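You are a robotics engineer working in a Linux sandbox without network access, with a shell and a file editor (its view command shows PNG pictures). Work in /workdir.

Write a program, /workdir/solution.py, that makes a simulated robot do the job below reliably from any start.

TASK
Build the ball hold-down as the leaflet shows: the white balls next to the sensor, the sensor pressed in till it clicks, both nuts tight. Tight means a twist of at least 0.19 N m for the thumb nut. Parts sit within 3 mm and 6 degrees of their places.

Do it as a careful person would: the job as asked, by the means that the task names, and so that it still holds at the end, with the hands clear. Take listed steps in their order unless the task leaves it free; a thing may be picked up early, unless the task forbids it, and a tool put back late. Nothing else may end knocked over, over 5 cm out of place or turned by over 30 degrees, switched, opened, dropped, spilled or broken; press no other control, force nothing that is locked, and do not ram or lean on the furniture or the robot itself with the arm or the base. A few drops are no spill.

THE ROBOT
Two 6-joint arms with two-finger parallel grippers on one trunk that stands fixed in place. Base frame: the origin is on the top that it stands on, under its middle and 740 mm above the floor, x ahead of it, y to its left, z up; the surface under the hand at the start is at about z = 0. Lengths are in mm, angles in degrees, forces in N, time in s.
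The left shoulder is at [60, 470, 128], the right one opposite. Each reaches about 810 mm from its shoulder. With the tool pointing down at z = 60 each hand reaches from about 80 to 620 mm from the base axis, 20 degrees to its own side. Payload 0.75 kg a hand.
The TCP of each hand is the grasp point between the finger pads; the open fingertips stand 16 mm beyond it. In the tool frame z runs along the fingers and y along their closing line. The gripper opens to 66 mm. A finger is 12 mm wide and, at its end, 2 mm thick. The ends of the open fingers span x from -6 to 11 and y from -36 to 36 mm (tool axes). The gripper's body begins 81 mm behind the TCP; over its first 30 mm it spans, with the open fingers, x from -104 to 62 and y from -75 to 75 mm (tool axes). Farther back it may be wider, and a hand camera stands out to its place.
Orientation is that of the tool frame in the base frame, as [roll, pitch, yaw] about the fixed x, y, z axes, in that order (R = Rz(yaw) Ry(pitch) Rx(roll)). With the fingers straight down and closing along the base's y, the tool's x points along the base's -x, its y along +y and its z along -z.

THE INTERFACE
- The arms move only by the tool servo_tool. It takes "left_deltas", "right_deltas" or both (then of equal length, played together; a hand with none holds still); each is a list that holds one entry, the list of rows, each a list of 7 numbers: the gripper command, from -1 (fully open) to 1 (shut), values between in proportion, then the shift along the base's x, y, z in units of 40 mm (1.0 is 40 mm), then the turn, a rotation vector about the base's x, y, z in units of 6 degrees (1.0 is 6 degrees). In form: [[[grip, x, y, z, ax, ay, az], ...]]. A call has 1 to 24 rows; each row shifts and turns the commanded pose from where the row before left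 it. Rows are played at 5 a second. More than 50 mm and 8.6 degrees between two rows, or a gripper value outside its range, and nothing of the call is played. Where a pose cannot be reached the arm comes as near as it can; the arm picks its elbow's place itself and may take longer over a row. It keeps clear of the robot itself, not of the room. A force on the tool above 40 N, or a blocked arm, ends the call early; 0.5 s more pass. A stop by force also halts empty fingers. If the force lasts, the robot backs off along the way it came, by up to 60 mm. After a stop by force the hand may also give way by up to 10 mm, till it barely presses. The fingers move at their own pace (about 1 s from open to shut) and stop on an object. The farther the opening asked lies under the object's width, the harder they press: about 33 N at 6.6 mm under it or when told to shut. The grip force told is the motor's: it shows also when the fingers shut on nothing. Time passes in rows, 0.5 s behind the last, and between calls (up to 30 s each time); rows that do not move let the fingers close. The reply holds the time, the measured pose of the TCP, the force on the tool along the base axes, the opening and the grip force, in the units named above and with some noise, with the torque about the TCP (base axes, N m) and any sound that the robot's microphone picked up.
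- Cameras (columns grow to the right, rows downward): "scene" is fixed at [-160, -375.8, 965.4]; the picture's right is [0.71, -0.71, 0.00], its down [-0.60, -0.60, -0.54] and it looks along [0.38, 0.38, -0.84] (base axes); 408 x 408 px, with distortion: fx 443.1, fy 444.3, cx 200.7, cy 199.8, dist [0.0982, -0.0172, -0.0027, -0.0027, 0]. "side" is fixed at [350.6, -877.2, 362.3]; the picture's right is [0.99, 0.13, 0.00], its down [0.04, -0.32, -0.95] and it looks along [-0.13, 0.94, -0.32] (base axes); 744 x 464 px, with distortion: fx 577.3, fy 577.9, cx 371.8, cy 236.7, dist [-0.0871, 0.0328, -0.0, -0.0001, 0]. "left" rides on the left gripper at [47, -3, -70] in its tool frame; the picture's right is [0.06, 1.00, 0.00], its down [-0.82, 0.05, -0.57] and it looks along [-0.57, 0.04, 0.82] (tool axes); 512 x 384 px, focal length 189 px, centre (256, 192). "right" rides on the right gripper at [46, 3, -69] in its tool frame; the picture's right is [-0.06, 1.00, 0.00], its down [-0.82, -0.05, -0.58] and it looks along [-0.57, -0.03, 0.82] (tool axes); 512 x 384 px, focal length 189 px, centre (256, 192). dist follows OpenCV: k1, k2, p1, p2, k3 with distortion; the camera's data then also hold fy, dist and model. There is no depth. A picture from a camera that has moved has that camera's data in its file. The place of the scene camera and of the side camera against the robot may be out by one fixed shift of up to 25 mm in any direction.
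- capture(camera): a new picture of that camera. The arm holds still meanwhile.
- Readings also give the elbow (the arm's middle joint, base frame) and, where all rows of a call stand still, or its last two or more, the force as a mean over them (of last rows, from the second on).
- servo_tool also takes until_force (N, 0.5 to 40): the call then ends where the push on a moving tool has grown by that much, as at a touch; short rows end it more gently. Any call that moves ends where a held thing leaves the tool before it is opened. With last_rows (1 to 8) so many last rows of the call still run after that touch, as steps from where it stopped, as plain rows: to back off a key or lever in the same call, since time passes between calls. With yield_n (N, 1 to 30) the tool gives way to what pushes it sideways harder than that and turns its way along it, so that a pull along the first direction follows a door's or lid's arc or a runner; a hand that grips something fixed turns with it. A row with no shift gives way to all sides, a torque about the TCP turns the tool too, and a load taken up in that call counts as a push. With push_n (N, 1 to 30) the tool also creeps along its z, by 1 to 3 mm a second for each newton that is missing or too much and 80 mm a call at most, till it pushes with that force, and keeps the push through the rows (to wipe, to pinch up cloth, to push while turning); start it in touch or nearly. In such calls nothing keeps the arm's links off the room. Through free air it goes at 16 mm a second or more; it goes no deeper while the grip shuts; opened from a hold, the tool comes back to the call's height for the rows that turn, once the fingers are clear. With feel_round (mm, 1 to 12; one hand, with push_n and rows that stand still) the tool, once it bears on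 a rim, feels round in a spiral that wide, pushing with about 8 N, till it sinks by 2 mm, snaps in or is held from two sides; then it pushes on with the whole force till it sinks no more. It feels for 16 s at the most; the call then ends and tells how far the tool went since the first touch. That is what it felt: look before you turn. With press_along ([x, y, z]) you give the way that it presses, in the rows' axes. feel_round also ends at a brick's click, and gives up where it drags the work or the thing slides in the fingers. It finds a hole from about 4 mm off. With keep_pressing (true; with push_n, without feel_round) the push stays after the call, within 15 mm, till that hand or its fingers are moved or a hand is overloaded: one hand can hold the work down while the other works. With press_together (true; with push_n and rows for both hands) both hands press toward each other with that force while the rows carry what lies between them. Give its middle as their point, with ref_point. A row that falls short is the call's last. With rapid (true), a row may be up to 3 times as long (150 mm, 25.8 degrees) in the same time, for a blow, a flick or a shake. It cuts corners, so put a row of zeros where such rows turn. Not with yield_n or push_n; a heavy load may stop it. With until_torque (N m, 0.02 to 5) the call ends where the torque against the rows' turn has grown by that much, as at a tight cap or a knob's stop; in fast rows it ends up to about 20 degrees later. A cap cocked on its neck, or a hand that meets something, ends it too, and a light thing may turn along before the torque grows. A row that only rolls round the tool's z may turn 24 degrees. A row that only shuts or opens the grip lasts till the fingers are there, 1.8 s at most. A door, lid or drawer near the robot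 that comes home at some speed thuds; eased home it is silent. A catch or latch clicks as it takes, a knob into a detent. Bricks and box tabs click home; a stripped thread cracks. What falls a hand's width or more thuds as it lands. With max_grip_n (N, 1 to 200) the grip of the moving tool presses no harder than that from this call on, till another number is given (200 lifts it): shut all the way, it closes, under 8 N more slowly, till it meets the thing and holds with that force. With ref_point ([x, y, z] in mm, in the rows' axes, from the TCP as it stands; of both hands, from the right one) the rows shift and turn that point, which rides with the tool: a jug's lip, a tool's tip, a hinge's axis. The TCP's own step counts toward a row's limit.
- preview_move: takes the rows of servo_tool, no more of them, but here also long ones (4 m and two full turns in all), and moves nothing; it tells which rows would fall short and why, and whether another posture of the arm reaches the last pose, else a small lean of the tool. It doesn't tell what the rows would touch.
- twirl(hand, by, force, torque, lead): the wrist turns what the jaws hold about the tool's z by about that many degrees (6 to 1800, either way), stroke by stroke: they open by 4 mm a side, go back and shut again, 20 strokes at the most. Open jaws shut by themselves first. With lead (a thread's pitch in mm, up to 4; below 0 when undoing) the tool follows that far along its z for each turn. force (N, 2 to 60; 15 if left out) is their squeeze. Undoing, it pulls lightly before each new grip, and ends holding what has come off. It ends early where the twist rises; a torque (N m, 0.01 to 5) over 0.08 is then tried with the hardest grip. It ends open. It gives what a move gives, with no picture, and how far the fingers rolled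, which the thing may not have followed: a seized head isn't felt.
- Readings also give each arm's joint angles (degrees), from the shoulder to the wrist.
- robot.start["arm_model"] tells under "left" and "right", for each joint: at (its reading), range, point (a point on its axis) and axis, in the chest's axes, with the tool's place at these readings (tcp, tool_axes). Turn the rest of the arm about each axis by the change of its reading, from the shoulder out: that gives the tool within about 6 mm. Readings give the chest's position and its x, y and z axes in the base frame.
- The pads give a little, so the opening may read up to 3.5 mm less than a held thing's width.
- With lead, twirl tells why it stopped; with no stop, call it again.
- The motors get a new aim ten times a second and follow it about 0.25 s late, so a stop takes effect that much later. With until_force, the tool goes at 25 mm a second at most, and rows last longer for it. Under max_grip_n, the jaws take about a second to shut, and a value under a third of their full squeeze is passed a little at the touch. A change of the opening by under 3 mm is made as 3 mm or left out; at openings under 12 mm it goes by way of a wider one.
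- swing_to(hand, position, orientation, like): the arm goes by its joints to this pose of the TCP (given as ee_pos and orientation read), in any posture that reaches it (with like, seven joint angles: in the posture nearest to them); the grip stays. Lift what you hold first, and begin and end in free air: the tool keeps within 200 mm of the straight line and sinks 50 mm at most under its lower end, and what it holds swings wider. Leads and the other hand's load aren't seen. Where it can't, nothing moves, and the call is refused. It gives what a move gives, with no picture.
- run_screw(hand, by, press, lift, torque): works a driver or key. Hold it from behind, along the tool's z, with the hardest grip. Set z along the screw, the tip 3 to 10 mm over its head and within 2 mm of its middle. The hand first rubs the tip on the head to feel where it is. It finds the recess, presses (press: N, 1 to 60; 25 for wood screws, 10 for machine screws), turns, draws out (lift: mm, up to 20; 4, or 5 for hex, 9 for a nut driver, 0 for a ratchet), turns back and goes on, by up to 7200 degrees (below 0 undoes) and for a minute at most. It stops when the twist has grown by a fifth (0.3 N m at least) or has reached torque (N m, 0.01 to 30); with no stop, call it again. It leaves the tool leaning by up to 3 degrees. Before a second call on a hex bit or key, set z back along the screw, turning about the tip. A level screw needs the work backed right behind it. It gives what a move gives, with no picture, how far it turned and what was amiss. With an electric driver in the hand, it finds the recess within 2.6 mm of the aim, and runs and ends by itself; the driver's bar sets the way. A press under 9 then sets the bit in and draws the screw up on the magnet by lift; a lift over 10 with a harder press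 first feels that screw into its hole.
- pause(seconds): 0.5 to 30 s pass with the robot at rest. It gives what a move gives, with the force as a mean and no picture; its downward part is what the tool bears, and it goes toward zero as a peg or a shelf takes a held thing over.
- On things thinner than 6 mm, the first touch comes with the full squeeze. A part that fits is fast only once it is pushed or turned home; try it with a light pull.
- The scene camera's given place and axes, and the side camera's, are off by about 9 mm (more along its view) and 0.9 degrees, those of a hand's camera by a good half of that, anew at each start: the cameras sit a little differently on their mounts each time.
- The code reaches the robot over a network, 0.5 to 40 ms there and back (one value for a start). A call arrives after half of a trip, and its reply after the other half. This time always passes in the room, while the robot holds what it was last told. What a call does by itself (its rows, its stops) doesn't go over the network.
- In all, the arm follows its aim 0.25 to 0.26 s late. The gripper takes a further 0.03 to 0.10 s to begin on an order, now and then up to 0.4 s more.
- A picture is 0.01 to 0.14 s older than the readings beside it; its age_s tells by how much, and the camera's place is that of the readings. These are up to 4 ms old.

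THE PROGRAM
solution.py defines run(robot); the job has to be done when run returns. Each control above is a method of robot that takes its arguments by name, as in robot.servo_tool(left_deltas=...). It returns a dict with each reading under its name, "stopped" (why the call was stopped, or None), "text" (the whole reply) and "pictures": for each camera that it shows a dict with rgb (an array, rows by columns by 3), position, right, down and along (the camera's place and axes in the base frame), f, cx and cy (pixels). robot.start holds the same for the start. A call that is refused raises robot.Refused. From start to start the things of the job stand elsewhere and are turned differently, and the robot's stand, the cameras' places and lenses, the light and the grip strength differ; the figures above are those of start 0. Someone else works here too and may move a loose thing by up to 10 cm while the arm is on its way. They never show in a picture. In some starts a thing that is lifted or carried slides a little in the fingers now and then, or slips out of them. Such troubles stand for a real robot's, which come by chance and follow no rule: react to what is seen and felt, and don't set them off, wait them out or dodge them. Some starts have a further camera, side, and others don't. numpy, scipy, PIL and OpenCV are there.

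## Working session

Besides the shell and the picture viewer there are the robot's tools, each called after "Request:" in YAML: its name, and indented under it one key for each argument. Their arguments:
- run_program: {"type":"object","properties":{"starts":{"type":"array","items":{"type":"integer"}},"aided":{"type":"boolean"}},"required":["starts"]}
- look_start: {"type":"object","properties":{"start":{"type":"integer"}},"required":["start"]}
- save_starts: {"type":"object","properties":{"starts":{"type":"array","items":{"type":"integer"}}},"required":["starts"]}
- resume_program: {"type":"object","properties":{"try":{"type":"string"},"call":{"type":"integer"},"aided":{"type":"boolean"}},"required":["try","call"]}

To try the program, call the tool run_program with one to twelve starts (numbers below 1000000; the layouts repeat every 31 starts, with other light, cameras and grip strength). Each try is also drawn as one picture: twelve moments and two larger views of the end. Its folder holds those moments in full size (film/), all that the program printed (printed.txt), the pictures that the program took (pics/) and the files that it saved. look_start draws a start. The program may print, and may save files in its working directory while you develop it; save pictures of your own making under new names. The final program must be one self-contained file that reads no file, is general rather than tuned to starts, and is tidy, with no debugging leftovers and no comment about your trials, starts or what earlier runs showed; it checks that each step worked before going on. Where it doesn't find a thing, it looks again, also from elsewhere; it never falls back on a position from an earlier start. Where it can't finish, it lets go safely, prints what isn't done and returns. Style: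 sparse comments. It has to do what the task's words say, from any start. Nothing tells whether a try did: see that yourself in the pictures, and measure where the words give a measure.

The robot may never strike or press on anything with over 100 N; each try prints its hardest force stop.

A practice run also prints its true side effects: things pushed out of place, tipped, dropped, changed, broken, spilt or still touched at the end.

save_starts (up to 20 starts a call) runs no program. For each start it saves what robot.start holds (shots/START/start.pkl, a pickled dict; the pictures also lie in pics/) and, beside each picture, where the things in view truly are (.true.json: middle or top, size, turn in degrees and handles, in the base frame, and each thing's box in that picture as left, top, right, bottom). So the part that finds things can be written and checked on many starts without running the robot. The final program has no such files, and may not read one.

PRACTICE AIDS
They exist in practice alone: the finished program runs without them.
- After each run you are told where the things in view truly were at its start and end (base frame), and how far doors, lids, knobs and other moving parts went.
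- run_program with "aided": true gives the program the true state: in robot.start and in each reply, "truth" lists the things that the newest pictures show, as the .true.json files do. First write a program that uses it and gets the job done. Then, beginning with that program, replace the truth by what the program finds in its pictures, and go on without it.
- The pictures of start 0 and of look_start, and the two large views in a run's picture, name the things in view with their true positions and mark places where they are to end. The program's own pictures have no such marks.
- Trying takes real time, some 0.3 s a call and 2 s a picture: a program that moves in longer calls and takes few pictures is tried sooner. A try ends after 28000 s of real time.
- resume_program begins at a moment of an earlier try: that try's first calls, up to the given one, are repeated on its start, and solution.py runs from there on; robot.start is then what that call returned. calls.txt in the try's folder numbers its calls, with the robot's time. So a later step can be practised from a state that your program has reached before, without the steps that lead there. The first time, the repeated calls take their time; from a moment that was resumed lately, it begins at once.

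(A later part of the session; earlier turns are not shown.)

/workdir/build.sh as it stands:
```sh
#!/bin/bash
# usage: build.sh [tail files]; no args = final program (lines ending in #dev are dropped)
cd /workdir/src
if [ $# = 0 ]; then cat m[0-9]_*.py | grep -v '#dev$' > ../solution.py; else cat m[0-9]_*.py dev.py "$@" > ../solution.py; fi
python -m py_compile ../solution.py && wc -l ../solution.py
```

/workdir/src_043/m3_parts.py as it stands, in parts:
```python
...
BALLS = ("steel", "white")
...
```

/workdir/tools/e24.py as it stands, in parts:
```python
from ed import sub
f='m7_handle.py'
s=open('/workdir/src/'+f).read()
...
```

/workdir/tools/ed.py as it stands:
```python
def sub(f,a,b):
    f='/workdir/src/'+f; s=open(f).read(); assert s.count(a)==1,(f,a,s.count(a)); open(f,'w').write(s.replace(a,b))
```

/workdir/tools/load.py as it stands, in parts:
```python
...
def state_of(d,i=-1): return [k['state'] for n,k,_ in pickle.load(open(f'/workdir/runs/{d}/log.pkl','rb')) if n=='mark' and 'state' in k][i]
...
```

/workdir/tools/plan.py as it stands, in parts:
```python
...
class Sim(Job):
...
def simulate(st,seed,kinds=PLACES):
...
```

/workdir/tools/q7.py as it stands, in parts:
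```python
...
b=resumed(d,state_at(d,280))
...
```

Request:
run_program:
  starts: [116,118,113,125,126,127,129,130,131,132,133,134]

```text
start 116: the program ran to its end; ended at 251 s after 161 calls; force stops 0; side effects: none; picture: runs/045_start116/film.png
truly, at the start (base frame, mm): ball carrier middle [298.0, 10.0, 31.0], turned -82.0 degrees; ball cup middle [435.0, -77.0, 11.0], turned 135.0 degrees; ball cup middle [282.0, 307.0, 11.0], turned -95.0 degrees; ball cup middle [309.0, 209.0, 11.0], turned 114.0 degrees; ball cup middle [116.0, 59.0, 11.0], turned 23.0 degrees; ball cup middle [162.0, 138.0, 11.0], turned -11.0 degrees; ball cup middle [163.0, 343.0, 11.0], turned 42.0 degrees; steel ball middle [336.0, -304.0, 13.0], turned 7.0 degrees; steel ball middle [174.0, -83.0, 13.0], turned 9.0 degrees; steel ball middle [285.0, -337.0, 25.0], turned 31.0 degrees; steel ball middle [153.0, -253.0, 13.0], turned -101.0 degrees; nylon ball middle [271.0, -162.0, 13.0], turned 6.0 degrees; nylon ball middle [135.0, -364.0, 13.0], turned -63.0 degrees; ball cover middle [481.0, 298.0, 14.0], turned 175.0 degrees; thumb nut middle [400.0, -181.0, 7.0], turned 93.0 degrees; thumb nut middle [448.0, -305.0, 7.0], turned 162.0 degrees
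truly, at the end (base frame, mm): ball carrier middle [297.0, 9.0, 31.0], turned -82.0 degrees; ball cup middle [276.0, -28.0, 25.0], turned 105.0 degrees; ball cup middle [314.0, 86.0, 25.0], turned -115.0 degrees; ball cup middle [322.0, 32.0, 25.0], turned 103.0 degrees; ball cup middle [329.0, -21.0, 25.0], turned 51.0 degrees; ball cup middle [268.0, 25.0, 25.0], turned 28.0 degrees; ball cup middle [260.0, 78.0, 25.0], turned -28.0 degrees; steel ball middle [336.0, -304.0, 13.0], turned 7.0 degrees; steel ball middle [174.0, -83.0, 13.0], turned 9.0 degrees; steel ball middle [285.0, -337.0, 25.0], turned 31.0 degrees; steel ball middle [153.0, -253.0, 13.0], turned -101.0 degrees; nylon ball middle [271.0, -162.0, 13.0], turned 6.0 degrees; nylon ball middle [135.0, -364.0, 13.0], turned -63.0 degrees; ball cover middle [481.0, 298.0, 14.0], turned 175.0 degrees; thumb nut middle [400.0, -181.0, 7.0], turned 93.0 degrees; thumb nut middle [448.0, -305.0, 7.0], turned 162.0 degrees
can't multiply sequence by non-int of type 'numpy.bool'
Traceback (most recent call last):
  File "solution.py", line 2182, in run
    steps[0][1]()
    ~~~~~~~~~~~^^
  File "solution.py", line 2121, in fill
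    plan = self.fetch(kind, self.goals(kind))
  File "solution.py", line 1794, in fetch
    plan = self.best_plan([thing for thing in things if thing.upright], aims)
  File "solution.py", line 1559, in best_plan
    picking[arm, thing, j] = self.pick_stance(plan)
                             ~~~~~~~~~~~~~~~~^^^^^^
  File "solution.py", line 1542, in pick_stance
    ignore = (thing, "table") + ("tray",) * (thing.kind in BALLS and thing.p[2] > 18) + ("leaflet",) * thing.stray
                                ~~~~~~~~~~^~~~~~~~~~~~~~~~~~~~~~~~~~~~~~~~~~~~~~~~~~~
TypeError: can't multiply sequence by non-int of type 'numpy.bool'
not done: the steel balls, the white balls, the sensor, pressing the sensor home, the cover, the nuts, tightening the nuts

start 118: the program ran to its end; ended at 338 s after 213 calls; force stops 0; side effects: none; picture: runs/045_start118/film.png
truly, at the start (base frame, mm): ball carrier middle [250.0, 152.0, 31.0], turned -174.0 degrees; ball cup middle [154.0, 279.0, 11.0], turned -62.0 degrees; ball cup middle [84.0, -34.0, 11.0], turned 101.0 degrees; ball cup middle [542.0, 242.0, 11.0], turned 12.0 degrees; ball cup middle [161.0, 0.0, 11.0], turned 148.0 degrees; ball cup middle [240.0, 507.0, 11.0], turned 145.0 degrees; ball cup middle [182.0, 365.0, 11.0], turned -44.0 degrees; steel ball middle [171.0, -191.0, 25.0], turned -23.0 degrees; steel ball middle [238.0, -48.0, 13.0], turned 109.0 degrees; steel ball middle [223.0, -356.0, 13.0], turned 102.0 degrees; steel ball middle [81.0, -216.0, 13.0], turned 113.0 degrees; nylon ball middle [316.0, -55.0, 13.0], turned -172.0 degrees; nylon ball middle [127.0, -293.0, 13.0], turned 141.0 degrees; ball cover middle [345.0, 340.0, 14.0], turned -90.0 degrees; thumb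 nut middle [301.0, -138.0, 7.0], turned 77.0 degrees; thumb nut middle [404.0, -223.0, 7.0], turned 27.0 degrees
truly, at the end (base frame, mm): ball carrier middle [249.0, 154.0, 31.0], turned -173.0 degrees; ball cup middle [272.0, 129.0, 25.0], turned -51.0 degrees; ball cup middle [326.0, 135.0, 25.0], turned -8.0 degrees; ball cup middle [319.0, 188.0, 25.0], turned 2.0 degrees; ball cup middle [266.0, 182.0, 25.0], turned -171.0 degrees; ball cup middle [212.0, 176.0, 25.0], turned -23.0 degrees; ball cup middle [218.0, 123.0, 25.0], turned -14.0 degrees; steel ball middle [171.0, -191.0, 25.0], turned -23.0 degrees; steel ball middle [238.0, -48.0, 13.0], turned 109.0 degrees; steel ball middle [223.0, -356.0, 13.0], turned 102.0 degrees; steel ball middle [81.0, -216.0, 13.0], turned 113.0 degrees; nylon ball middle [316.0, -55.0, 13.0], turned -172.0 degrees; nylon ball middle [127.0, -293.0, 13.0], turned 141.0 degrees; ball cover middle [345.0, 340.0, 14.0], turned -90.0 degrees; thumb nut middle [301.0, -138.0, 7.0], turned 77.0 degrees; thumb nut middle [404.0, -223.0, 7.0], turned 27.0 degrees
the cup is not seen in its place
the cup has turned between the fingers
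can't multiply sequence by non-int of type 'numpy.bool'
Traceback (most recent call last):
  File "solution.py", line 2182, in run
    steps[0][1]()
    ~~~~~~~~~~~^^
  File "solution.py", line 2121, in fill
    plan = self.fetch(kind, self.goals(kind))
  File "solution.py", line 1794, in fetch
    plan = self.best_plan([thing for thing in things if thing.upright], aims)
  File "solution.py", line 1559, in best_plan
    picking[arm, thing, j] = self.pick_stance(plan)
                             ~~~~~~~~~~~~~~~~^^^^^^
  File "solution.py", line 1542, in pick_stance
    ignore = (thing, "table") + ("tray",) * (thing.kind in BALLS and thing.p[2] > 18) + ("leaflet",) * thing.stray
                                ~~~~~~~~~~^~~~~~~~~~~~~~~~~~~~~~~~~~~~~~~~~~~~~~~~~~~
TypeError: can't multiply sequence by non-int of type 'numpy.bool'
not done: the steel balls, the white balls, the sensor, pressing the sensor home, the cover, the nuts, tightening the nuts

start 113: the program ran to its end; ended at 290 s after 167 calls; force stops 0; side effects: none; picture: runs/045_start113/film.png
truly, at the start (base frame, mm): ball carrier middle [185.0, -89.0, 31.0], turned -179.0 degrees; ball cup middle [228.0, 244.0, 11.0], turned -134.0 degrees; ball cup middle [384.0, -22.0, 11.0], turned 154.0 degrees; ball cup middle [385.0, 66.0, 11.0], turned -141.0 degrees; ball cup middle [96.0, 145.0, 11.0], turned 112.0 degrees; ball cup middle [176.0, 91.0, 11.0], turned 150.0 degrees; ball cup middle [260.0, 391.0, 11.0], turned -58.0 degrees; steel ball middle [290.0, -270.0, 22.0], turned -90.0 degrees; steel ball middle [184.0, -176.0, 13.0], turned 5.0 degrees; steel ball middle [376.0, -364.0, 13.0], turned 64.0 degrees; steel ball middle [139.0, -232.0, 13.0], turned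 -83.0 degrees; nylon ball middle [290.0, -220.0, 22.0], turned -90.0 degrees; nylon ball middle [71.0, -227.0, 13.0], turned 63.0 degrees; ball cover middle [378.0, 269.0, 14.0], turned 88.0 degrees; thumb nut middle [449.0, -62.0, 7.0], turned -56.0 degrees; thumb nut middle [413.0, -126.0, 7.0], turned 170.0 degrees
truly, at the end (base frame, mm): ball carrier middle [185.0, -89.0, 31.0], turned -179.0 degrees; ball cup middle [258.0, -61.0, 25.0], turned -120.0 degrees; ball cup middle [204.0, -61.0, 25.0], turned 173.0 degrees; ball cup middle [151.0, -116.0, 25.0], turned -150.0 degrees; ball cup middle [205.0, -115.0, 25.0], turned 142.0 degrees; ball cup middle [259.0, -114.0, 25.0], turned 132.0 degrees; ball cup middle [150.0, -63.0, 25.0], turned -37.0 degrees; steel ball middle [290.0, -270.0, 22.0], turned -90.0 degrees; steel ball middle [184.0, -176.0, 13.0], turned 5.0 degrees; steel ball middle [376.0, -364.0, 13.0], turned 64.0 degrees; steel ball middle [139.0, -232.0, 13.0], turned -83.0 degrees; nylon ball middle [290.0, -220.0, 22.0], turned -90.0 degrees; nylon ball middle [71.0, -227.0, 13.0], turned 63.0 degrees; ball cover middle [378.0, 269.0, 14.0], turned 88.0 degrees; thumb nut middle [449.0, -62.0, 7.0], turned -56.0 degrees; thumb nut middle [413.0, -126.0, 7.0], turned 170.0 degrees
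the cup is not in the hand
can't multiply sequence by non-int of type 'numpy.bool'
Traceback (most recent call last):
  File "solution.py", line 2182, in run
    steps[0][1]()
    ~~~~~~~~~~~^^
  File "solution.py", line 2121, in fill
    plan = self.fetch(kind, self.goals(kind))
  File "solution.py", line 1794, in fetch
    plan = self.best_plan([thing for thing in things if thing.upright], aims)
  File "solution.py", line 1559, in best_plan
    picking[arm, thing, j] = self.pick_stance(plan)
                             ~~~~~~~~~~~~~~~~^^^^^^
  File "solution.py", line 1542, in pick_stance
    ignore = (thing, "table") + ("tray",) * (thing.kind in BALLS and thing.p[2] > 18) + ("leaflet",) * thing.stray
                                ~~~~~~~~~~^~~~~~~~~~~~~~~~~~~~~~~~~~~~~~~~~~~~~~~~~~~
TypeError: can't multiply sequence by non-int of type 'numpy.bool'
not done: the steel balls, the white balls, the sensor, pressing the sensor home, the cover, the nuts, tightening the nuts

start 125: the program ran to its end; ended at 299 s after 217 calls; force stops 0; side effects: none; picture: runs/045_start125/film.png
truly, at the start (base frame, mm): ball carrier middle [265.0, 32.0, 31.0], turned -92.0 degrees; ball cup middle [-45.0, 203.0, 11.0], turned -158.0 degrees; ball cup middle [376.0, 97.0, 11.0], turned -93.0 degrees; ball cup middle [120.0, 43.0, 11.0], turned -59.0 degrees; ball cup middle [23.0, 155.0, 11.0], turned -168.0 degrees; ball cup middle [-19.0, 307.0, 11.0], turned 164.0 degrees; ball cup middle [385.0, 175.0, 11.0], turned -153.0 degrees; steel ball middle [278.0, -214.0, 22.0], turned -91.0 degrees; steel ball middle [83.0, -34.0, 13.0], turned 50.0 degrees; steel ball middle [263.0, -347.0, 13.0], turned 8.0 degrees; steel ball middle [139.0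, -137.0, 13.0], turned -28.0 degrees; nylon ball middle [279.0, -164.0, 22.0], turned -91.0 degrees; nylon ball middle [86.0, -300.0, 13.0], turned 10.0 degrees; ball cover middle [445.0, 404.0, 14.0], turned 68.0 degrees; thumb nut middle [375.0, -76.0, 7.0], turned -65.0 degrees; thumb nut middle [365.0, -153.0, 7.0], turned 53.0 degrees
truly, at the end (base frame, mm): ball carrier middle [265.0, 32.0, 31.0], turned -92.0 degrees; ball cup middle [295.0, 105.0, 25.0], turned -80.0 degrees; ball cup middle [239.0, 53.0, 25.0], turned -24.0 degrees; ball cup middle [290.0, -3.0, 25.0], turned -29.0 degrees; ball cup middle [293.0, 51.0, 25.0], turned 133.0 degrees; ball cup middle [241.0, 107.0, 25.0], turned 94.0 degrees; ball cup middle [237.0, -1.0, 25.0], turned -93.0 degrees; steel ball middle [278.0, -214.0, 22.0], turned -91.0 degrees; steel ball middle [83.0, -34.0, 13.0], turned 50.0 degrees; steel ball middle [263.0, -347.0, 13.0], turned 8.0 degrees; steel ball middle [139.0, -137.0, 13.0], turned -28.0 degrees; nylon ball middle [279.0, -164.0, 22.0], turned -91.0 degrees; nylon ball middle [86.0, -300.0, 13.0], turned 10.0 degrees; ball cover middle [445.0, 404.0, 14.0], turned 68.0 degrees; thumb nut middle [375.0, -76.0, 7.0], turned -65.0 degrees; thumb nut middle [365.0, -153.0, 7.0], turned 53.0 degrees
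the cup is not where it was seen
can't multiply sequence by non-int of type 'numpy.bool'
Traceback (most recent call last):
  File "solution.py", line 2182, in run
    steps[0][1]()
    ~~~~~~~~~~~^^
  File "solution.py", line 2121, in fill
    plan = self.fetch(kind, self.goals(kind))
  File "solution.py", line 1794, in fetch
    plan = self.best_plan([thing for thing in things if thing.upright], aims)
  File "solution.py", line 1559, in best_plan
    picking[arm, thing, j] = self.pick_stance(plan)
                             ~~~~~~~~~~~~~~~~^^^^^^
  File "solution.py", line 1542, in pick_stance
    ignore = (thing, "table") + ("tray",) * (thing.kind in BALLS and thing.p[2] > 18) + ("leaflet",) * thing.stray
                                ~~~~~~~~~~^~~~~~~~~~~~~~~~~~~~~~~~~~~~~~~~~~~~~~~~~~~
TypeError: can't multiply sequence by non-int of type 'numpy.bool'
not done: the steel balls, the white balls, the sensor, pressing the sensor home, the cover, the nuts, tightening the nuts

start 126: the program ran to its end; ended at 238 s after 147 calls; force stops 0; side effects: none; picture: runs/045_start126/film.png
truly, at the start (base frame, mm): ball carrier middle [275.0, 21.0, 31.0], turned 90.0 degrees; ball cup middle [110.0, 206.0, 11.0], turned -2.0 degrees; ball cup middle [328.0, 275.0, 11.0], turned -156.0 degrees; ball cup middle [135.0, 338.0, 11.0], turned 71.0 degrees; ball cup middle [267.0, 351.0, 11.0], turned -36.0 degrees; ball cup middle [174.0, 211.0, 11.0], turned -98.0 degrees; ball cup middle [323.0, 194.0, 11.0], turned 1.0 degrees; steel ball middle [290.0, -270.0, 22.0], turned -90.0 degrees; steel ball middle [395.0, -145.0, 13.0], turned 180.0 degrees; steel ball middle [290.0, -320.0, 22.0], turned -90.0 degrees; steel ball middle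 [176.0, -167.0, 13.0], turned 118.0 degrees; nylon ball middle [404.0, -83.0, 13.0], turned 69.0 degrees; nylon ball middle [191.0, -399.0, 13.0], turned -126.0 degrees; ball cover middle [488.0, 257.0, 14.0], turned -36.0 degrees; thumb nut middle [419.0, -231.0, 7.0], turned -133.0 degrees; thumb nut middle [367.0, -223.0, 7.0], turned -13.0 degrees
truly, at the end (base frame, mm): ball carrier middle [275.0, 21.0, 31.0], turned 90.0 degrees; ball cup middle [247.0, -52.0, 25.0], turned -3.0 degrees; ball cup middle [248.0, 2.0, 25.0], turned 164.0 degrees; ball cup middle [301.0, -53.0, 25.0], turned -180.0 degrees; ball cup middle [302.0, 55.0, 25.0], turned -69.0 degrees; ball cup middle [248.0, 55.0, 25.0], turned 152.0 degrees; ball cup middle [302.0, 1.0, 25.0], turned 40.0 degrees; steel ball middle [290.0, -270.0, 22.0], turned -90.0 degrees; steel ball middle [395.0, -145.0, 13.0], turned 180.0 degrees; steel ball middle [290.0, -320.0, 22.0], turned -90.0 degrees; steel ball middle [176.0, -167.0, 13.0], turned 118.0 degrees; nylon ball middle [404.0, -83.0, 13.0], turned 69.0 degrees; nylon ball middle [191.0, -399.0, 13.0], turned -126.0 degrees; ball cover middle [488.0, 257.0, 14.0], turned -36.0 degrees; thumb nut middle [419.0, -231.0, 7.0], turned -133.0 degrees; thumb nut middle [367.0, -223.0, 7.0], turned -13.0 degrees
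can't multiply sequence by non-int of type 'numpy.bool'
Traceback (most recent call last):
  File "solution.py", line 2182, in run
    steps[0][1]()
    ~~~~~~~~~~~^^
  File "solution.py", line 2121, in fill
    plan = self.fetch(kind, self.goals(kind))
  File "solution.py", line 1794, in fetch
    plan = self.best_plan([thing for thing in things if thing.upright], aims)
  File "solution.py", line 1559, in best_plan
    picking[arm, thing, j] = self.pick_stance(plan)
                             ~~~~~~~~~~~~~~~~^^^^^^
  File "solution.py", line 1542, in pick_stance
    ignore = (thing, "table") + ("tray",) * (thing.kind in BALLS and thing.p[2] > 18) + ("leaflet",) * thing.stray
                                ~~~~~~~~~~^~~~~~~~~~~~~~~~~~~~~~~~~~~~~~~~~~~~~~~~~~~
TypeError: can't multiply sequence by non-int of type 'numpy.bool'
not done: the steel balls, the white balls, the sensor, pressing the sensor home, the cover, the nuts, tightening the nuts

start 127: the program ran to its end; ended at 374 s after 208 calls; force stops 0; side effects: none; picture: runs/045_start127/film.png
truly, at the start (base frame, mm): ball carrier middle [334.0, 28.0, 31.0], turned -85.0 degrees; ball cup middle [497.0, 269.0, 11.0], turned -42.0 degrees; ball cup middle [212.0, 9.0, 11.0], turned 37.0 degrees; ball cup middle [196.0, 366.0, 11.0], turned -130.0 degrees; ball cup middle [181.0, 81.0, 11.0], turned -45.0 degrees; ball cup middle [226.0, 264.0, 11.0], turned -20.0 degrees; ball cup middle [288.0, 352.0, 11.0], turned 146.0 degrees; steel ball middle [295.0, -260.0, 25.0], turned -178.0 degrees; steel ball middle [183.0, -111.0, 13.0], turned 3.0 degrees; steel ball middle [283.0, -440.0, 13.0], turned -124.0 degrees; steel ball middle [241.0, -273.0, 22.0], turned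 -89.0 degrees; nylon ball middle [290.0, -221.0, 22.0], turned -89.0 degrees; nylon ball middle [149.0, -309.0, 13.0], turned -36.0 degrees; ball cover middle [382.0, 290.0, 14.0], turned -89.0 degrees; thumb nut middle [377.0, -200.0, 7.0], turned 38.0 degrees; thumb nut middle [412.0, -308.0, 7.0], turned -152.0 degrees
truly, at the end (base frame, mm): ball carrier middle [334.0, 28.0, 31.0], turned -85.0 degrees; ball cup middle [364.0, -4.0, 25.0], turned 176.0 degrees; ball cup middle [310.0, -8.0, 25.0], turned 67.0 degrees; ball cup middle [354.0, 104.0, 25.0], turned -51.0 degrees; ball cup middle [301.0, 99.0, 25.0], turned -64.0 degrees; ball cup middle [305.0, 45.0, 25.0], turned -37.0 degrees; ball cup middle [359.0, 50.0, 25.0], turned -14.0 degrees; steel ball middle [295.0, -260.0, 25.0], turned -178.0 degrees; steel ball middle [183.0, -111.0, 13.0], turned 3.0 degrees; steel ball middle [283.0, -440.0, 13.0], turned -124.0 degrees; steel ball middle [241.0, -273.0, 22.0], turned -89.0 degrees; nylon ball middle [290.0, -221.0, 22.0], turned -89.0 degrees; nylon ball middle [149.0, -309.0, 13.0], turned -36.0 degrees; ball cover middle [382.0, 290.0, 14.0], turned -89.0 degrees; thumb nut middle [377.0, -200.0, 7.0], turned 38.0 degrees; thumb nut middle [412.0, -308.0, 7.0], turned -152.0 degrees
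the left arm was stopped on its way
can't multiply sequence by non-int of type 'numpy.bool'
Traceback (most recent call last):
  File "solution.py", line 2182, in run
    steps[0][1]()
    ~~~~~~~~~~~^^
  File "solution.py", line 2121, in fill
    plan = self.fetch(kind, self.goals(kind))
  File "solution.py", line 1794, in fetch
    plan = self.best_plan([thing for thing in things if thing.upright], aims)
  File "solution.py", line 1559, in best_plan
    picking[arm, thing, j] = self.pick_stance(plan)
                             ~~~~~~~~~~~~~~~~^^^^^^
  File "solution.py", line 1542, in pick_stance
    ignore = (thing, "table") + ("tray",) * (thing.kind in BALLS and thing.p[2] > 18) + ("leaflet",) * thing.stray
                                ~~~~~~~~~~^~~~~~~~~~~~~~~~~~~~~~~~~~~~~~~~~~~~~~~~~~~
TypeError: can't multiply sequence by non-int of type 'numpy.bool'
not done: the steel balls, the white balls, the sensor, pressing the sensor home, the cover, the nuts, tightening the nuts

start 129: the program ran to its end; ended at 273 s after 161 calls; force stops 0; side effects: none; picture: runs/045_start129/film.png
truly, at the start (base frame, mm): ball carrier middle [323.0, -19.0, 31.0], turned 22.0 degrees; ball cup middle [230.0, 301.0, 11.0], turned -72.0 degrees; ball cup middle [106.0, 137.0, 11.0], turned -160.0 degrees; ball cup middle [96.0, 248.0, 11.0], turned 105.0 degrees; ball cup middle [328.0, 167.0, 11.0], turned 84.0 degrees; ball cup middle [188.0, 429.0, 11.0], turned -67.0 degrees; ball cup middle [178.0, 223.0, 11.0], turned -26.0 degrees; steel ball middle [290.0, -270.0, 22.0], turned -90.0 degrees; steel ball middle [84.0, -164.0, 13.0], turned 119.0 degrees; steel ball middle [290.0, -320.0, 22.0], turned -90.0 degrees; steel ball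 middle [248.0, -276.0, 25.0], turned -4.0 degrees; nylon ball middle [245.0, -147.0, 13.0], turned 72.0 degrees; nylon ball middle [120.0, -302.0, 13.0], turned 133.0 degrees; ball cover middle [461.0, 341.0, 14.0], turned 90.0 degrees; thumb nut middle [451.0, -202.0, 7.0], turned -156.0 degrees; thumb nut middle [385.0, -199.0, 7.0], turned 91.0 degrees
truly, at the end (base frame, mm): ball carrier middle [323.0, -18.0, 31.0], turned 22.0 degrees; ball cup middle [315.0, -50.0, 25.0], turned -93.0 degrees; ball cup middle [345.0, 20.0, 25.0], turned -92.0 degrees; ball cup middle [265.0, -71.0, 25.0], turned -154.0 degrees; ball cup middle [295.0, -1.0, 25.0], turned 74.0 degrees; ball cup middle [365.0, -30.0, 25.0], turned -157.0 degrees; ball cup middle [245.0, -21.0, 25.0], turned -106.0 degrees; steel ball middle [290.0, -270.0, 22.0], turned -90.0 degrees; steel ball middle [84.0, -164.0, 13.0], turned 119.0 degrees; steel ball middle [290.0, -320.0, 22.0], turned -90.0 degrees; steel ball middle [248.0, -276.0, 25.0], turned -4.0 degrees; nylon ball middle [245.0, -147.0, 13.0], turned 72.0 degrees; nylon ball middle [120.0, -302.0, 13.0], turned 133.0 degrees; ball cover middle [461.0, 341.0, 14.0], turned 90.0 degrees; thumb nut middle [451.0, -202.0, 7.0], turned -156.0 degrees; thumb nut middle [385.0, -199.0, 7.0], turned 91.0 degrees
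can't multiply sequence by non-int of type 'numpy.bool'
Traceback (most recent call last):
  File "solution.py", line 2182, in run
    steps[0][1]()
    ~~~~~~~~~~~^^
  File "solution.py", line 2121, in fill
    plan = self.fetch(kind, self.goals(kind))
  File "solution.py", line 1794, in fetch
    plan = self.best_plan([thing for thing in things if thing.upright], aims)
  File "solution.py", line 1559, in best_plan
    picking[arm, thing, j] = self.pick_stance(plan)
                             ~~~~~~~~~~~~~~~~^^^^^^
  File "solution.py", line 1542, in pick_stance
    ignore = (thing, "table") + ("tray",) * (thing.kind in BALLS and thing.p[2] > 18) + ("leaflet",) * thing.stray
                                ~~~~~~~~~~^~~~~~~~~~~~~~~~~~~~~~~~~~~~~~~~~~~~~~~~~~~
TypeError: can't multiply sequence by non-int of type 'numpy.bool'
not done: the steel balls, the white balls, the sensor, pressing the sensor home, the cover, the nuts, tightening the nuts

start 130: the program ran to its end; ended at 239 s after 141 calls; force stops 0; side effects: none; picture: runs/045_start130/film.png
truly, at the start (base frame, mm): ball carrier middle [325.0, -3.0, 31.0], turned -1.0 degrees; ball cup middle [225.0, 317.0, 11.0], turned 27.0 degrees; ball cup middle [169.0, 203.0, 11.0], turned -132.0 degrees; ball cup middle [288.0, 123.0, 11.0], turned -163.0 degrees; ball cup middle [127.0, 51.0, 11.0], turned -37.0 degrees; ball cup middle [52.0, 199.0, 11.0], turned 136.0 degrees; ball cup middle [349.0, 268.0, 11.0], turned -28.0 degrees; steel ball middle [294.0, -297.0, 22.0], turned -92.0 degrees; steel ball middle [216.0, -102.0, 13.0], turned -21.0 degrees; steel ball middle [292.0, -347.0, 22.0], turned -92.0 degrees; steel ball middle [244.0, -295.0, 22.0], turned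 -92.0 degrees; nylon ball middle [160.0, -143.0, 13.0], turned 44.0 degrees; nylon ball middle [87.0, -287.0, 13.0], turned -34.0 degrees; ball cover middle [506.0, 381.0, 14.0], turned 121.0 degrees; thumb nut middle [421.0, -219.0, 7.0], turned -119.0 degrees; thumb nut middle [483.0, -267.0, 7.0], turned 33.0 degrees
truly, at the end (base frame, mm): ball carrier middle [323.0, -1.0, 31.0], turned -1.0 degrees; ball cup middle [358.0, 25.0, 25.0], turned 57.0 degrees; ball cup middle [250.0, -27.0, 25.0], turned -82.0 degrees; ball cup middle [358.0, -28.0, 25.0], turned -142.0 degrees; ball cup middle [303.0, -28.0, 25.0], turned -16.0 degrees; ball cup middle [304.0, 26.0, 25.0], turned 147.0 degrees; ball cup middle [250.0, 27.0, 25.0], turned -128.0 degrees; steel ball middle [294.0, -297.0, 22.0], turned -92.0 degrees; steel ball middle [216.0, -102.0, 13.0], turned -21.0 degrees; steel ball middle [292.0, -347.0, 22.0], turned -92.0 degrees; steel ball middle [244.0, -295.0, 22.0], turned -92.0 degrees; nylon ball middle [160.0, -143.0, 13.0], turned 44.0 degrees; nylon ball middle [87.0, -287.0, 13.0], turned -34.0 degrees; ball cover middle [506.0, 381.0, 14.0], turned 121.0 degrees; thumb nut middle [421.0, -219.0, 7.0], turned -119.0 degrees; thumb nut middle [483.0, -267.0, 7.0], turned 33.0 degrees
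can't multiply sequence by non-int of type 'numpy.bool'
Traceback (most recent call last):
  File "solution.py", line 2182, in run
    steps[0][1]()
    ~~~~~~~~~~~^^
  File "solution.py", line 2121, in fill
    plan = self.fetch(kind, self.goals(kind))
  File "solution.py", line 1794, in fetch
    plan = self.best_plan([thing for thing in things if thing.upright], aims)
  File "solution.py", line 1559, in best_plan
    picking[arm, thing, j] = self.pick_stance(plan)
                             ~~~~~~~~~~~~~~~~^^^^^^
  File "solution.py", line 1542, in pick_stance
    ignore = (thing, "table") + ("tray",) * (thing.kind in BALLS and thing.p[2] > 18) + ("leaflet",) * thing.stray
                                ~~~~~~~~~~^~~~~~~~~~~~~~~~~~~~~~~~~~~~~~~~~~~~~~~~~~~
TypeError: can't multiply sequence by non-int of type 'numpy.bool'
not done: the steel balls, the white balls, the sensor, pressing the sensor home, the cover, the nuts, tightening the nuts

start 131: the program ran to its end; ended at 280 s after 173 calls; force stops 0; side effects: none; picture: runs/045_start131/film.png
truly, at the start (base frame, mm): ball carrier middle [284.0, 57.0, 31.0], turned -86.0 degrees; ball cup middle [414.0, -53.0, 11.0], turned 1.0 degrees; ball cup middle [259.0, 255.0, 11.0], turned 19.0 degrees; ball cup middle [215.0, -117.0, 11.0], turned -174.0 degrees; ball cup middle [119.0, 114.0, 11.0], turned 31.0 degrees; ball cup middle [103.0, 206.0, 11.0], turned 29.0 degrees; ball cup middle [92.0, 328.0, 11.0], turned -71.0 degrees; steel ball middle [303.0, -272.0, 25.0], turned 47.0 degrees; steel ball middle [178.0, -207.0, 13.0], turned -52.0 degrees; steel ball middle [224.0, -432.0, 13.0], turned 29.0 degrees; steel ball middle [152.0, -267.0, 13.0], turned -75.0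 degrees; nylon ball middle [290.0, -220.0, 22.0], turned -90.0 degrees; nylon ball middle [102.0, -240.0, 13.0], turned 170.0 degrees; ball cover middle [495.0, 360.0, 14.0], turned 131.0 degrees; thumb nut middle [420.0, -136.0, 7.0], turned 51.0 degrees; thumb nut middle [380.0, -236.0, 7.0], turned -26.0 degrees
truly, at the end (base frame, mm): ball carrier middle [283.0, 57.0, 31.0], turned -86.0 degrees; ball cup middle [309.0, 79.0, 25.0], turned -1.0 degrees; ball cup middle [255.0, 75.0, 25.0], turned -1.0 degrees; ball cup middle [259.0, 21.0, 25.0], turned -143.0 degrees; ball cup middle [313.0, 24.0, 25.0], turned 111.0 degrees; ball cup middle [305.0, 132.0, 25.0], turned 58.0 degrees; ball cup middle [252.0, 128.0, 25.0], turned -121.0 degrees; steel ball middle [303.0, -272.0, 25.0], turned 47.0 degrees; steel ball middle [178.0, -207.0, 13.0], turned -52.0 degrees; steel ball middle [224.0, -432.0, 13.0], turned 29.0 degrees; steel ball middle [152.0, -267.0, 13.0], turned -75.0 degrees; nylon ball middle [290.0, -220.0, 22.0], turned -90.0 degrees; nylon ball middle [102.0, -240.0, 13.0], turned 170.0 degrees; ball cover middle [495.0, 360.0, 14.0], turned 131.0 degrees; thumb nut middle [420.0, -136.0, 7.0], turned 51.0 degrees; thumb nut middle [380.0, -236.0, 7.0], turned -26.0 degrees
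can't multiply sequence by non-int of type 'numpy.bool'
Traceback (most recent call last):
  File "solution.py", line 2182, in run
    steps[0][1]()
    ~~~~~~~~~~~^^
  File "solution.py", line 2121, in fill
    plan = self.fetch(kind, self.goals(kind))
  File "solution.py", line 1794, in fetch
    plan = self.best_plan([thing for thing in things if thing.upright], aims)
  File "solution.py", line 1559, in best_plan
    picking[arm, thing, j] = self.pick_stance(plan)
                             ~~~~~~~~~~~~~~~~^^^^^^
  File "solution.py", line 1542, in pick_stance
    ignore = (thing, "table") + ("tray",) * (thing.kind in BALLS and thing.p[2] > 18) + ("leaflet",) * thing.stray
                                ~~~~~~~~~~^~~~~~~~~~~~~~~~~~~~~~~~~~~~~~~~~~~~~~~~~~~
TypeError: can't multiply sequence by non-int of type 'numpy.bool'
not done: the steel balls, the white balls, the sensor, pressing the sensor home, the cover, the nuts, tightening the nuts

start 132: the program ran to its end; ended at 324 s after 191 calls; force stops 0; side effects: none; picture: runs/045_start132/film.png
truly, at the start (base frame, mm): ball carrier middle [264.0, 39.0, 31.0], turned -85.0 degrees; ball cup middle [197.0, 216.0, 11.0], turned -82.0 degrees; ball cup middle [370.0, 54.0, 11.0], turned -85.0 degrees; ball cup middle [14.0, 149.0, 11.0], turned 36.0 degrees; ball cup middle [404.0, 175.0, 11.0], turned 59.0 degrees; ball cup middle [164.0, 352.0, 11.0], turned -27.0 degrees; ball cup middle [152.0, 141.0, 11.0], turned 95.0 degrees; steel ball middle [286.0, -253.0, 13.0], turned -146.0 degrees; steel ball middle [172.0, -85.0, 13.0], turned 178.0 degrees; steel ball middle [245.0, -341.0, 13.0], turned -74.0 degrees; steel ball middle [92.0, -133.0, 13.0], turned -155.0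 degrees; nylon ball middle [322.0, -131.0, 13.0], turned -80.0 degrees; nylon ball middle [141.0, -304.0, 13.0], turned 34.0 degrees; ball cover middle [483.0, 350.0, 14.0], turned 164.0 degrees; thumb nut middle [375.0, -55.0, 7.0], turned -15.0 degrees; thumb nut middle [387.0, -161.0, 7.0], turned 13.0 degrees
truly, at the end (base frame, mm): ball carrier middle [264.0, 39.0, 31.0], turned -85.0 degrees; ball cup middle [289.0, 61.0, 25.0], turned -63.0 degrees; ball cup middle [231.0, 110.0, 25.0], turned -55.0 degrees; ball cup middle [235.0, 56.0, 25.0], turned 16.0 degrees; ball cup middle [240.0, 2.0, 25.0], turned 79.0 degrees; ball cup middle [294.0, 7.0, 25.0], turned -20.0 degrees; ball cup middle [285.0, 114.0, 25.0], turned 36.0 degrees; steel ball middle [286.0, -253.0, 13.0], turned -146.0 degrees; steel ball middle [172.0, -85.0, 13.0], turned 178.0 degrees; steel ball middle [245.0, -341.0, 13.0], turned -74.0 degrees; steel ball middle [92.0, -133.0, 13.0], turned -155.0 degrees; nylon ball middle [322.0, -131.0, 13.0], turned -80.0 degrees; nylon ball middle [141.0, -304.0, 13.0], turned 34.0 degrees; ball cover middle [483.0, 350.0, 14.0], turned 164.0 degrees; thumb nut middle [375.0, -55.0, 7.0], turned -15.0 degrees; thumb nut middle [387.0, -161.0, 7.0], turned 13.0 degrees
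the left arm was stopped on its way
can't multiply sequence by non-int of type 'numpy.bool'
Traceback (most recent call last):
  File "solution.py", line 2182, in run
    steps[0][1]()
    ~~~~~~~~~~~^^
  File "solution.py", line 2121, in fill
    plan = self.fetch(kind, self.goals(kind))
  File "solution.py", line 1794, in fetch
    plan = self.best_plan([thing for thing in things if thing.upright], aims)
  File "solution.py", line 1559, in best_plan
    picking[arm, thing, j] = self.pick_stance(plan)
                             ~~~~~~~~~~~~~~~~^^^^^^
  File "solution.py", line 1542, in pick_stance
    ignore = (thing, "table") + ("tray",) * (thing.kind in BALLS and thing.p[2] > 18) + ("leaflet",) * thing.stray
                                ~~~~~~~~~~^~~~~~~~~~~~~~~~~~~~~~~~~~~~~~~~~~~~~~~~~~~
TypeError: can't multiply sequence by non-int of type 'numpy.bool'
not done: the steel balls, the white balls, the sensor, pressing the sensor home, the cover, the nuts, tightening the nuts

start 133: the program ran to its end; ended at 265 s after 172 calls; force stops 0; side effects: none; picture: runs/045_start133/film.png
truly, at the start (base frame, mm): ball carrier middle [292.0, 57.0, 31.0], turned -94.0 degrees; ball cup middle [425.0, 56.0, 11.0], turned -13.0 degrees; ball cup middle [212.0, 375.0, 11.0], turned -121.0 degrees; ball cup middle [109.0, 78.0, 11.0], turned 102.0 degrees; ball cup middle [166.0, -52.0, 11.0], turned -155.0 degrees; ball cup middle [309.0, 257.0, 11.0], turned 26.0 degrees; ball cup middle [427.0, 211.0, 11.0], turned 34.0 degrees; steel ball middle [168.0, -280.0, 22.0], turned -111.0 degrees; steel ball middle [144.0, -227.0, 25.0], turned 169.0 degrees; steel ball middle [385.0, -388.0, 13.0], turned -124.0 degrees; steel ball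 middle [121.0, -261.0, 22.0], turned -111.0 degrees; nylon ball middle [387.0, -172.0, 13.0], turned -178.0 degrees; nylon ball middle [103.0, -308.0, 22.0], turned -111.0 degrees; ball cover middle [409.0, 410.0, 14.0], turned -14.0 degrees; thumb nut middle [449.0, -65.0, 7.0], turned 11.0 degrees; thumb nut middle [369.0, -333.0, 7.0], turned -5.0 degrees
truly, at the end (base frame, mm): ball carrier middle [291.0, 57.0, 31.0], turned -95.0 degrees; ball cup middle [319.0, 74.0, 25.0], turned 17.0 degrees; ball cup middle [270.0, 132.0, 25.0], turned 128.0 degrees; ball cup middle [315.0, 21.0, 25.0], turned 173.0 degrees; ball cup middle [261.0, 25.0, 25.0], turned -124.0 degrees; ball cup middle [324.0, 128.0, 25.0], turned 36.0 degrees; ball cup middle [266.0, 78.0, 25.0], turned 34.0 degrees; steel ball middle [168.0, -280.0, 22.0], turned -111.0 degrees; steel ball middle [144.0, -227.0, 25.0], turned 169.0 degrees; steel ball middle [385.0, -388.0, 13.0], turned -124.0 degrees; steel ball middle [121.0, -261.0, 22.0], turned -111.0 degrees; nylon ball middle [387.0, -172.0, 13.0], turned -178.0 degrees; nylon ball middle [103.0, -308.0, 22.0], turned -111.0 degrees; ball cover middle [409.0, 410.0, 14.0], turned -14.0 degrees; thumb nut middle [449.0, -65.0, 7.0], turned 11.0 degrees; thumb nut middle [369.0, -333.0, 7.0], turned -5.0 degrees
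can't multiply sequence by non-int of type 'numpy.bool'
Traceback (most recent call last):
  File "solution.py", line 2182, in run
    steps[0][1]()
    ~~~~~~~~~~~^^
  File "solution.py", line 2121, in fill
    plan = self.fetch(kind, self.goals(kind))
  File "solution.py", line 1794, in fetch
    plan = self.best_plan([thing for thing in things if thing.upright], aims)
  File "solution.py", line 1559, in best_plan
    picking[arm, thing, j] = self.pick_stance(plan)
                             ~~~~~~~~~~~~~~~~^^^^^^
  File "solution.py", line 1542, in pick_stance
    ignore = (thing, "table") + ("tray",) * (thing.kind in BALLS and thing.p[2] > 18) + ("leaflet",) * thing.stray
                                ~~~~~~~~~~^~~~~~~~~~~~~~~~~~~~~~~~~~~~~~~~~~~~~~~~~~~
TypeError: can't multiply sequence by non-int of type 'numpy.bool'
not done: the steel balls, the white balls, the sensor, pressing the sensor home, the cover, the nuts, tightening the nuts

start 134: the program ran to its end; ended at 262 s after 163 calls; force stops 0; side effects: none; picture: runs/045_start134/film.png
truly, at the start (base frame, mm): ball carrier middle [280.0, 19.0, 31.0], turned -96.0 degrees; ball cup middle [412.0, 22.0, 11.0], turned 138.0 degrees; ball cup middle [166.0, 150.0, 11.0], turned 53.0 degrees; ball cup middle [197.0, 388.0, 11.0], turned 32.0 degrees; ball cup middle [63.0, 179.0, 11.0], turned -109.0 degrees; ball cup middle [188.0, 222.0, 11.0], turned 29.0 degrees; ball cup middle [215.0, 471.0, 11.0], turned 22.0 degrees; steel ball middle [451.0, -207.0, 13.0], turned 155.0 degrees; steel ball middle [157.0, -67.0, 13.0], turned -83.0 degrees; steel ball middle [303.0, -299.0, 25.0], turned 34.0 degrees; steel ball middle [151.0, -153.0, 13.0], turned 143.0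 degrees; nylon ball middle [385.0, -63.0, 13.0], turned 134.0 degrees; nylon ball middle [198.0, -381.0, 13.0], turned 50.0 degrees; ball cover middle [336.0, 280.0, 14.0], turned -71.0 degrees; thumb nut middle [438.0, -161.0, 7.0], turned 14.0 degrees; thumb nut middle [434.0, -259.0, 7.0], turned 78.0 degrees
truly, at the end (base frame, mm): ball carrier middle [280.0, 19.0, 31.0], turned -96.0 degrees; ball cup middle [255.0, 41.0, 25.0], turned 159.0 degrees; ball cup middle [250.0, -13.0, 25.0], turned 12.0 degrees; ball cup middle [261.0, 95.0, 25.0], turned -79.0 degrees; ball cup middle [315.0, 89.0, 25.0], turned -90.0 degrees; ball cup middle [309.0, 36.0, 25.0], turned 60.0 degrees; ball cup middle [304.0, -18.0, 25.0], turned -119.0 degrees; steel ball middle [451.0, -207.0, 13.0], turned 155.0 degrees; steel ball middle [157.0, -67.0, 13.0], turned -83.0 degrees; steel ball middle [303.0, -299.0, 25.0], turned 34.0 degrees; steel ball middle [151.0, -153.0, 13.0], turned 143.0 degrees; nylon ball middle [385.0, -63.0, 13.0], turned 134.0 degrees; nylon ball middle [198.0, -381.0, 13.0], turned 50.0 degrees; ball cover middle [336.0, 280.0, 14.0], turned -71.0 degrees; thumb nut middle [438.0, -161.0, 7.0], turned 14.0 degrees; thumb nut middle [434.0, -259.0, 7.0], turned 78.0 degrees
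can't multiply sequence by non-int of type 'numpy.bool'
Traceback (most recent call last):
  File "solution.py", line 2182, in run
    steps[0][1]()
    ~~~~~~~~~~~^^
  File "solution.py", line 2121, in fill
    plan = self.fetch(kind, self.goals(kind))
  File "solution.py", line 1794, in fetch
    plan = self.best_plan([thing for thing in things if thing.upright], aims)
  File "solution.py", line 1559, in best_plan
    picking[arm, thing, j] = self.pick_stance(plan)
                             ~~~~~~~~~~~~~~~~^^^^^^
  File "solution.py", line 1542, in pick_stance
    ignore = (thing, "table") + ("tray",) * (thing.kind in BALLS and thing.p[2] > 18) + ("leaflet",) * thing.stray
                                ~~~~~~~~~~^~~~~~~~~~~~~~~~~~~~~~~~~~~~~~~~~~~~~~~~~~~
TypeError: can't multiply sequence by non-int of type 'numpy.bool'
not done: the steel balls, the white balls, the sensor, pressing the sensor home, the cover, the nuts, tightening the nuts
```

```bash
cd /workdir/tools; cat > e1.py <<'E'
from ed import sub
sub('m7_handle.py','''        ignore = (thing, "table") + ("tray",) * (thing.kind in BALLS and thing.p[2] > 18) + ("leaflet",) * thing.stray
''','''        ignore = thing, "table", thing.kind in BALLS and thing.p[2] > 18 and "tray", thing.stray and "leaflet"
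''')
sub('m7_handle.py','''        ignore = thing, "table", thing.kind in BALLS and thing.p[2] > 18 and "tray", thing.stray and "leaflet"
''','''        ignore = [thing, "table"]
        if thing.kind in BALLS and thing.p[2] > 18:
            ignore.append("tray")
        if thing.stray:
            ignore.append("leaflet")
''')
E
python e1.py; cat > q9.py <<'E'
from plan import *
Sim.clear_doubts=lambda s,k:None
for d in ('045_start116','045_start118','045_start125'):
    t=time.time(); b,r=simulate(state_of(d,0),0); print(d,b.picks,r,'%.0fs'%(time.time()-t),b.tilts)
E
python q9.py; grep -E "TROUBLE|examined|refit" ../runs/045_start{118,125,113,127,132}/log.txt | cut -c1-200
```

```text
045_start116 18 ok sweeps [300. 300.] 20s [('cup', 0), ('cup', 0), ('cup', 0), ('cup', 0), ('cup', 0), ('cup', 12), ('steel', 15), ('steel', 0), ('steel', 0), ('steel', 0), ('white', 0), ('white', 30), ('sensor', 0), ('sensor', 46), ('sensor', 0), ('cover', 0), ('nut', 0), ('nut', 20)]
045_start118 19 ok sweeps [130. 300.] 26s [('cup', 0), ('cup', 0), ('cup', 0), ('cup', 12), ('cup', 12), ('cup', 12), ('steel', 0), ('steel', 0), ('steel', 42), ('steel', 42), ('white', 15), ('white', 15), ('sensor', 0), ('sensor', 35), ('sensor', 0), ('cover', 0), ('nut', 20), ('nut', 12), ('nut', 0)]
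045_start125 18 ok sweeps [300. 300.] 21s [('cup', 0), ('cup', 0), ('cup', 0), ('cup', 0), ('cup', 0), ('cup', 12), ('steel', 0), ('steel', 0), ('steel', 0), ('steel', 15), ('white', 0), ('white', 15), ('sensor', 20), ('sensor', 46), ('sensor', 0), ('cover', 0), ('nut', 0), ('nut', 20)]
../runs/045_start118/log.txt:  141 TROUBLE the cup is not seen in its place left [327.7 134.1  96. ] 46.5 None
../runs/045_start118/log.txt:  153 examined cup [328.5 138.5  38. ] (array([330.1, 137.4,  36.2]), 0, -158) 
../runs/045_start118/log.txt:  162 refit 0.6212121212121212 [-1.1  0.8  1. ] 18.296457975986492 
../runs/045_start118/log.txt:  162 TROUBLE the cup has turned between the fingers left [213.5 174.8  67.8] 39.3 None
../runs/045_start118/log.txt:  179 examined cup [170. 300.  17.] (array([165.6, 298. ,  17. ]), 0, 120) 
../runs/045_start125/log.txt:  71 TROUBLE the cup is not where it was seen left [-45.5 195.5  76.3] 66.1 None
../runs/045_start125/log.txt:  83 examined cup [-61.3 163.2  17. ] None 
../runs/045_start125/log.txt:  90 examined cup [-47.7 199.6  17. ] None 
../runs/045_start125/log.txt:  97 examined cup [-77.3 119.9  17. ] (array([-77. , 118.7,  17. ]), 0, 160) 
../runs/045_start113/log.txt:  101 TROUBLE the cup is not in the hand left [232.  244.   79.4] 0.0 stopped in row 5 (left hand): the held thing left the tool; the commanded pose is now the measured on
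../runs/045_start113/log.txt:  116 examined cup [232.6 242.4  17. ] (array([232.7, 242.1,  17. ]), 0, 0) 
../runs/045_start127/log.txt:  130 TROUBLE the left arm was stopped on its way left [286.4 252.8 134.2] 0.0 stopped in row 8 (left hand): the held thing left the tool; the commanded pose is now the me
../runs/045_start127/log.txt:  143 examined cup [302.8 197.9  13. ] (array([305.7, 195.2,   5. ]), 180, -180) 
../runs/045_start127/log.txt:  161 examined cup [140.  210.   19.9] (array([139.4, 209.1,  19.9]), 90, 172) 
../runs/045_start132/log.txt:  142 TROUBLE the left arm was stopped on its way left [236.9 248.  107.8] 0.0 stopped in row 5 (left hand): the held thing left the tool; the commanded pose is now the me
../runs/045_start132/log.txt:  155 examined cup [239.3 246.4  13. ] (array([240.1, 245.2,   5. ]), 180, 0) 
../runs/045_start132/log.txt:  172 examined cup [260.  270.   19.9] (array([222.9, 251.4,  17. ]), 0, 0) 
```

```bash
cd /workdir; ./build.sh x0.py
```

```text
2244 ../solution.py
```

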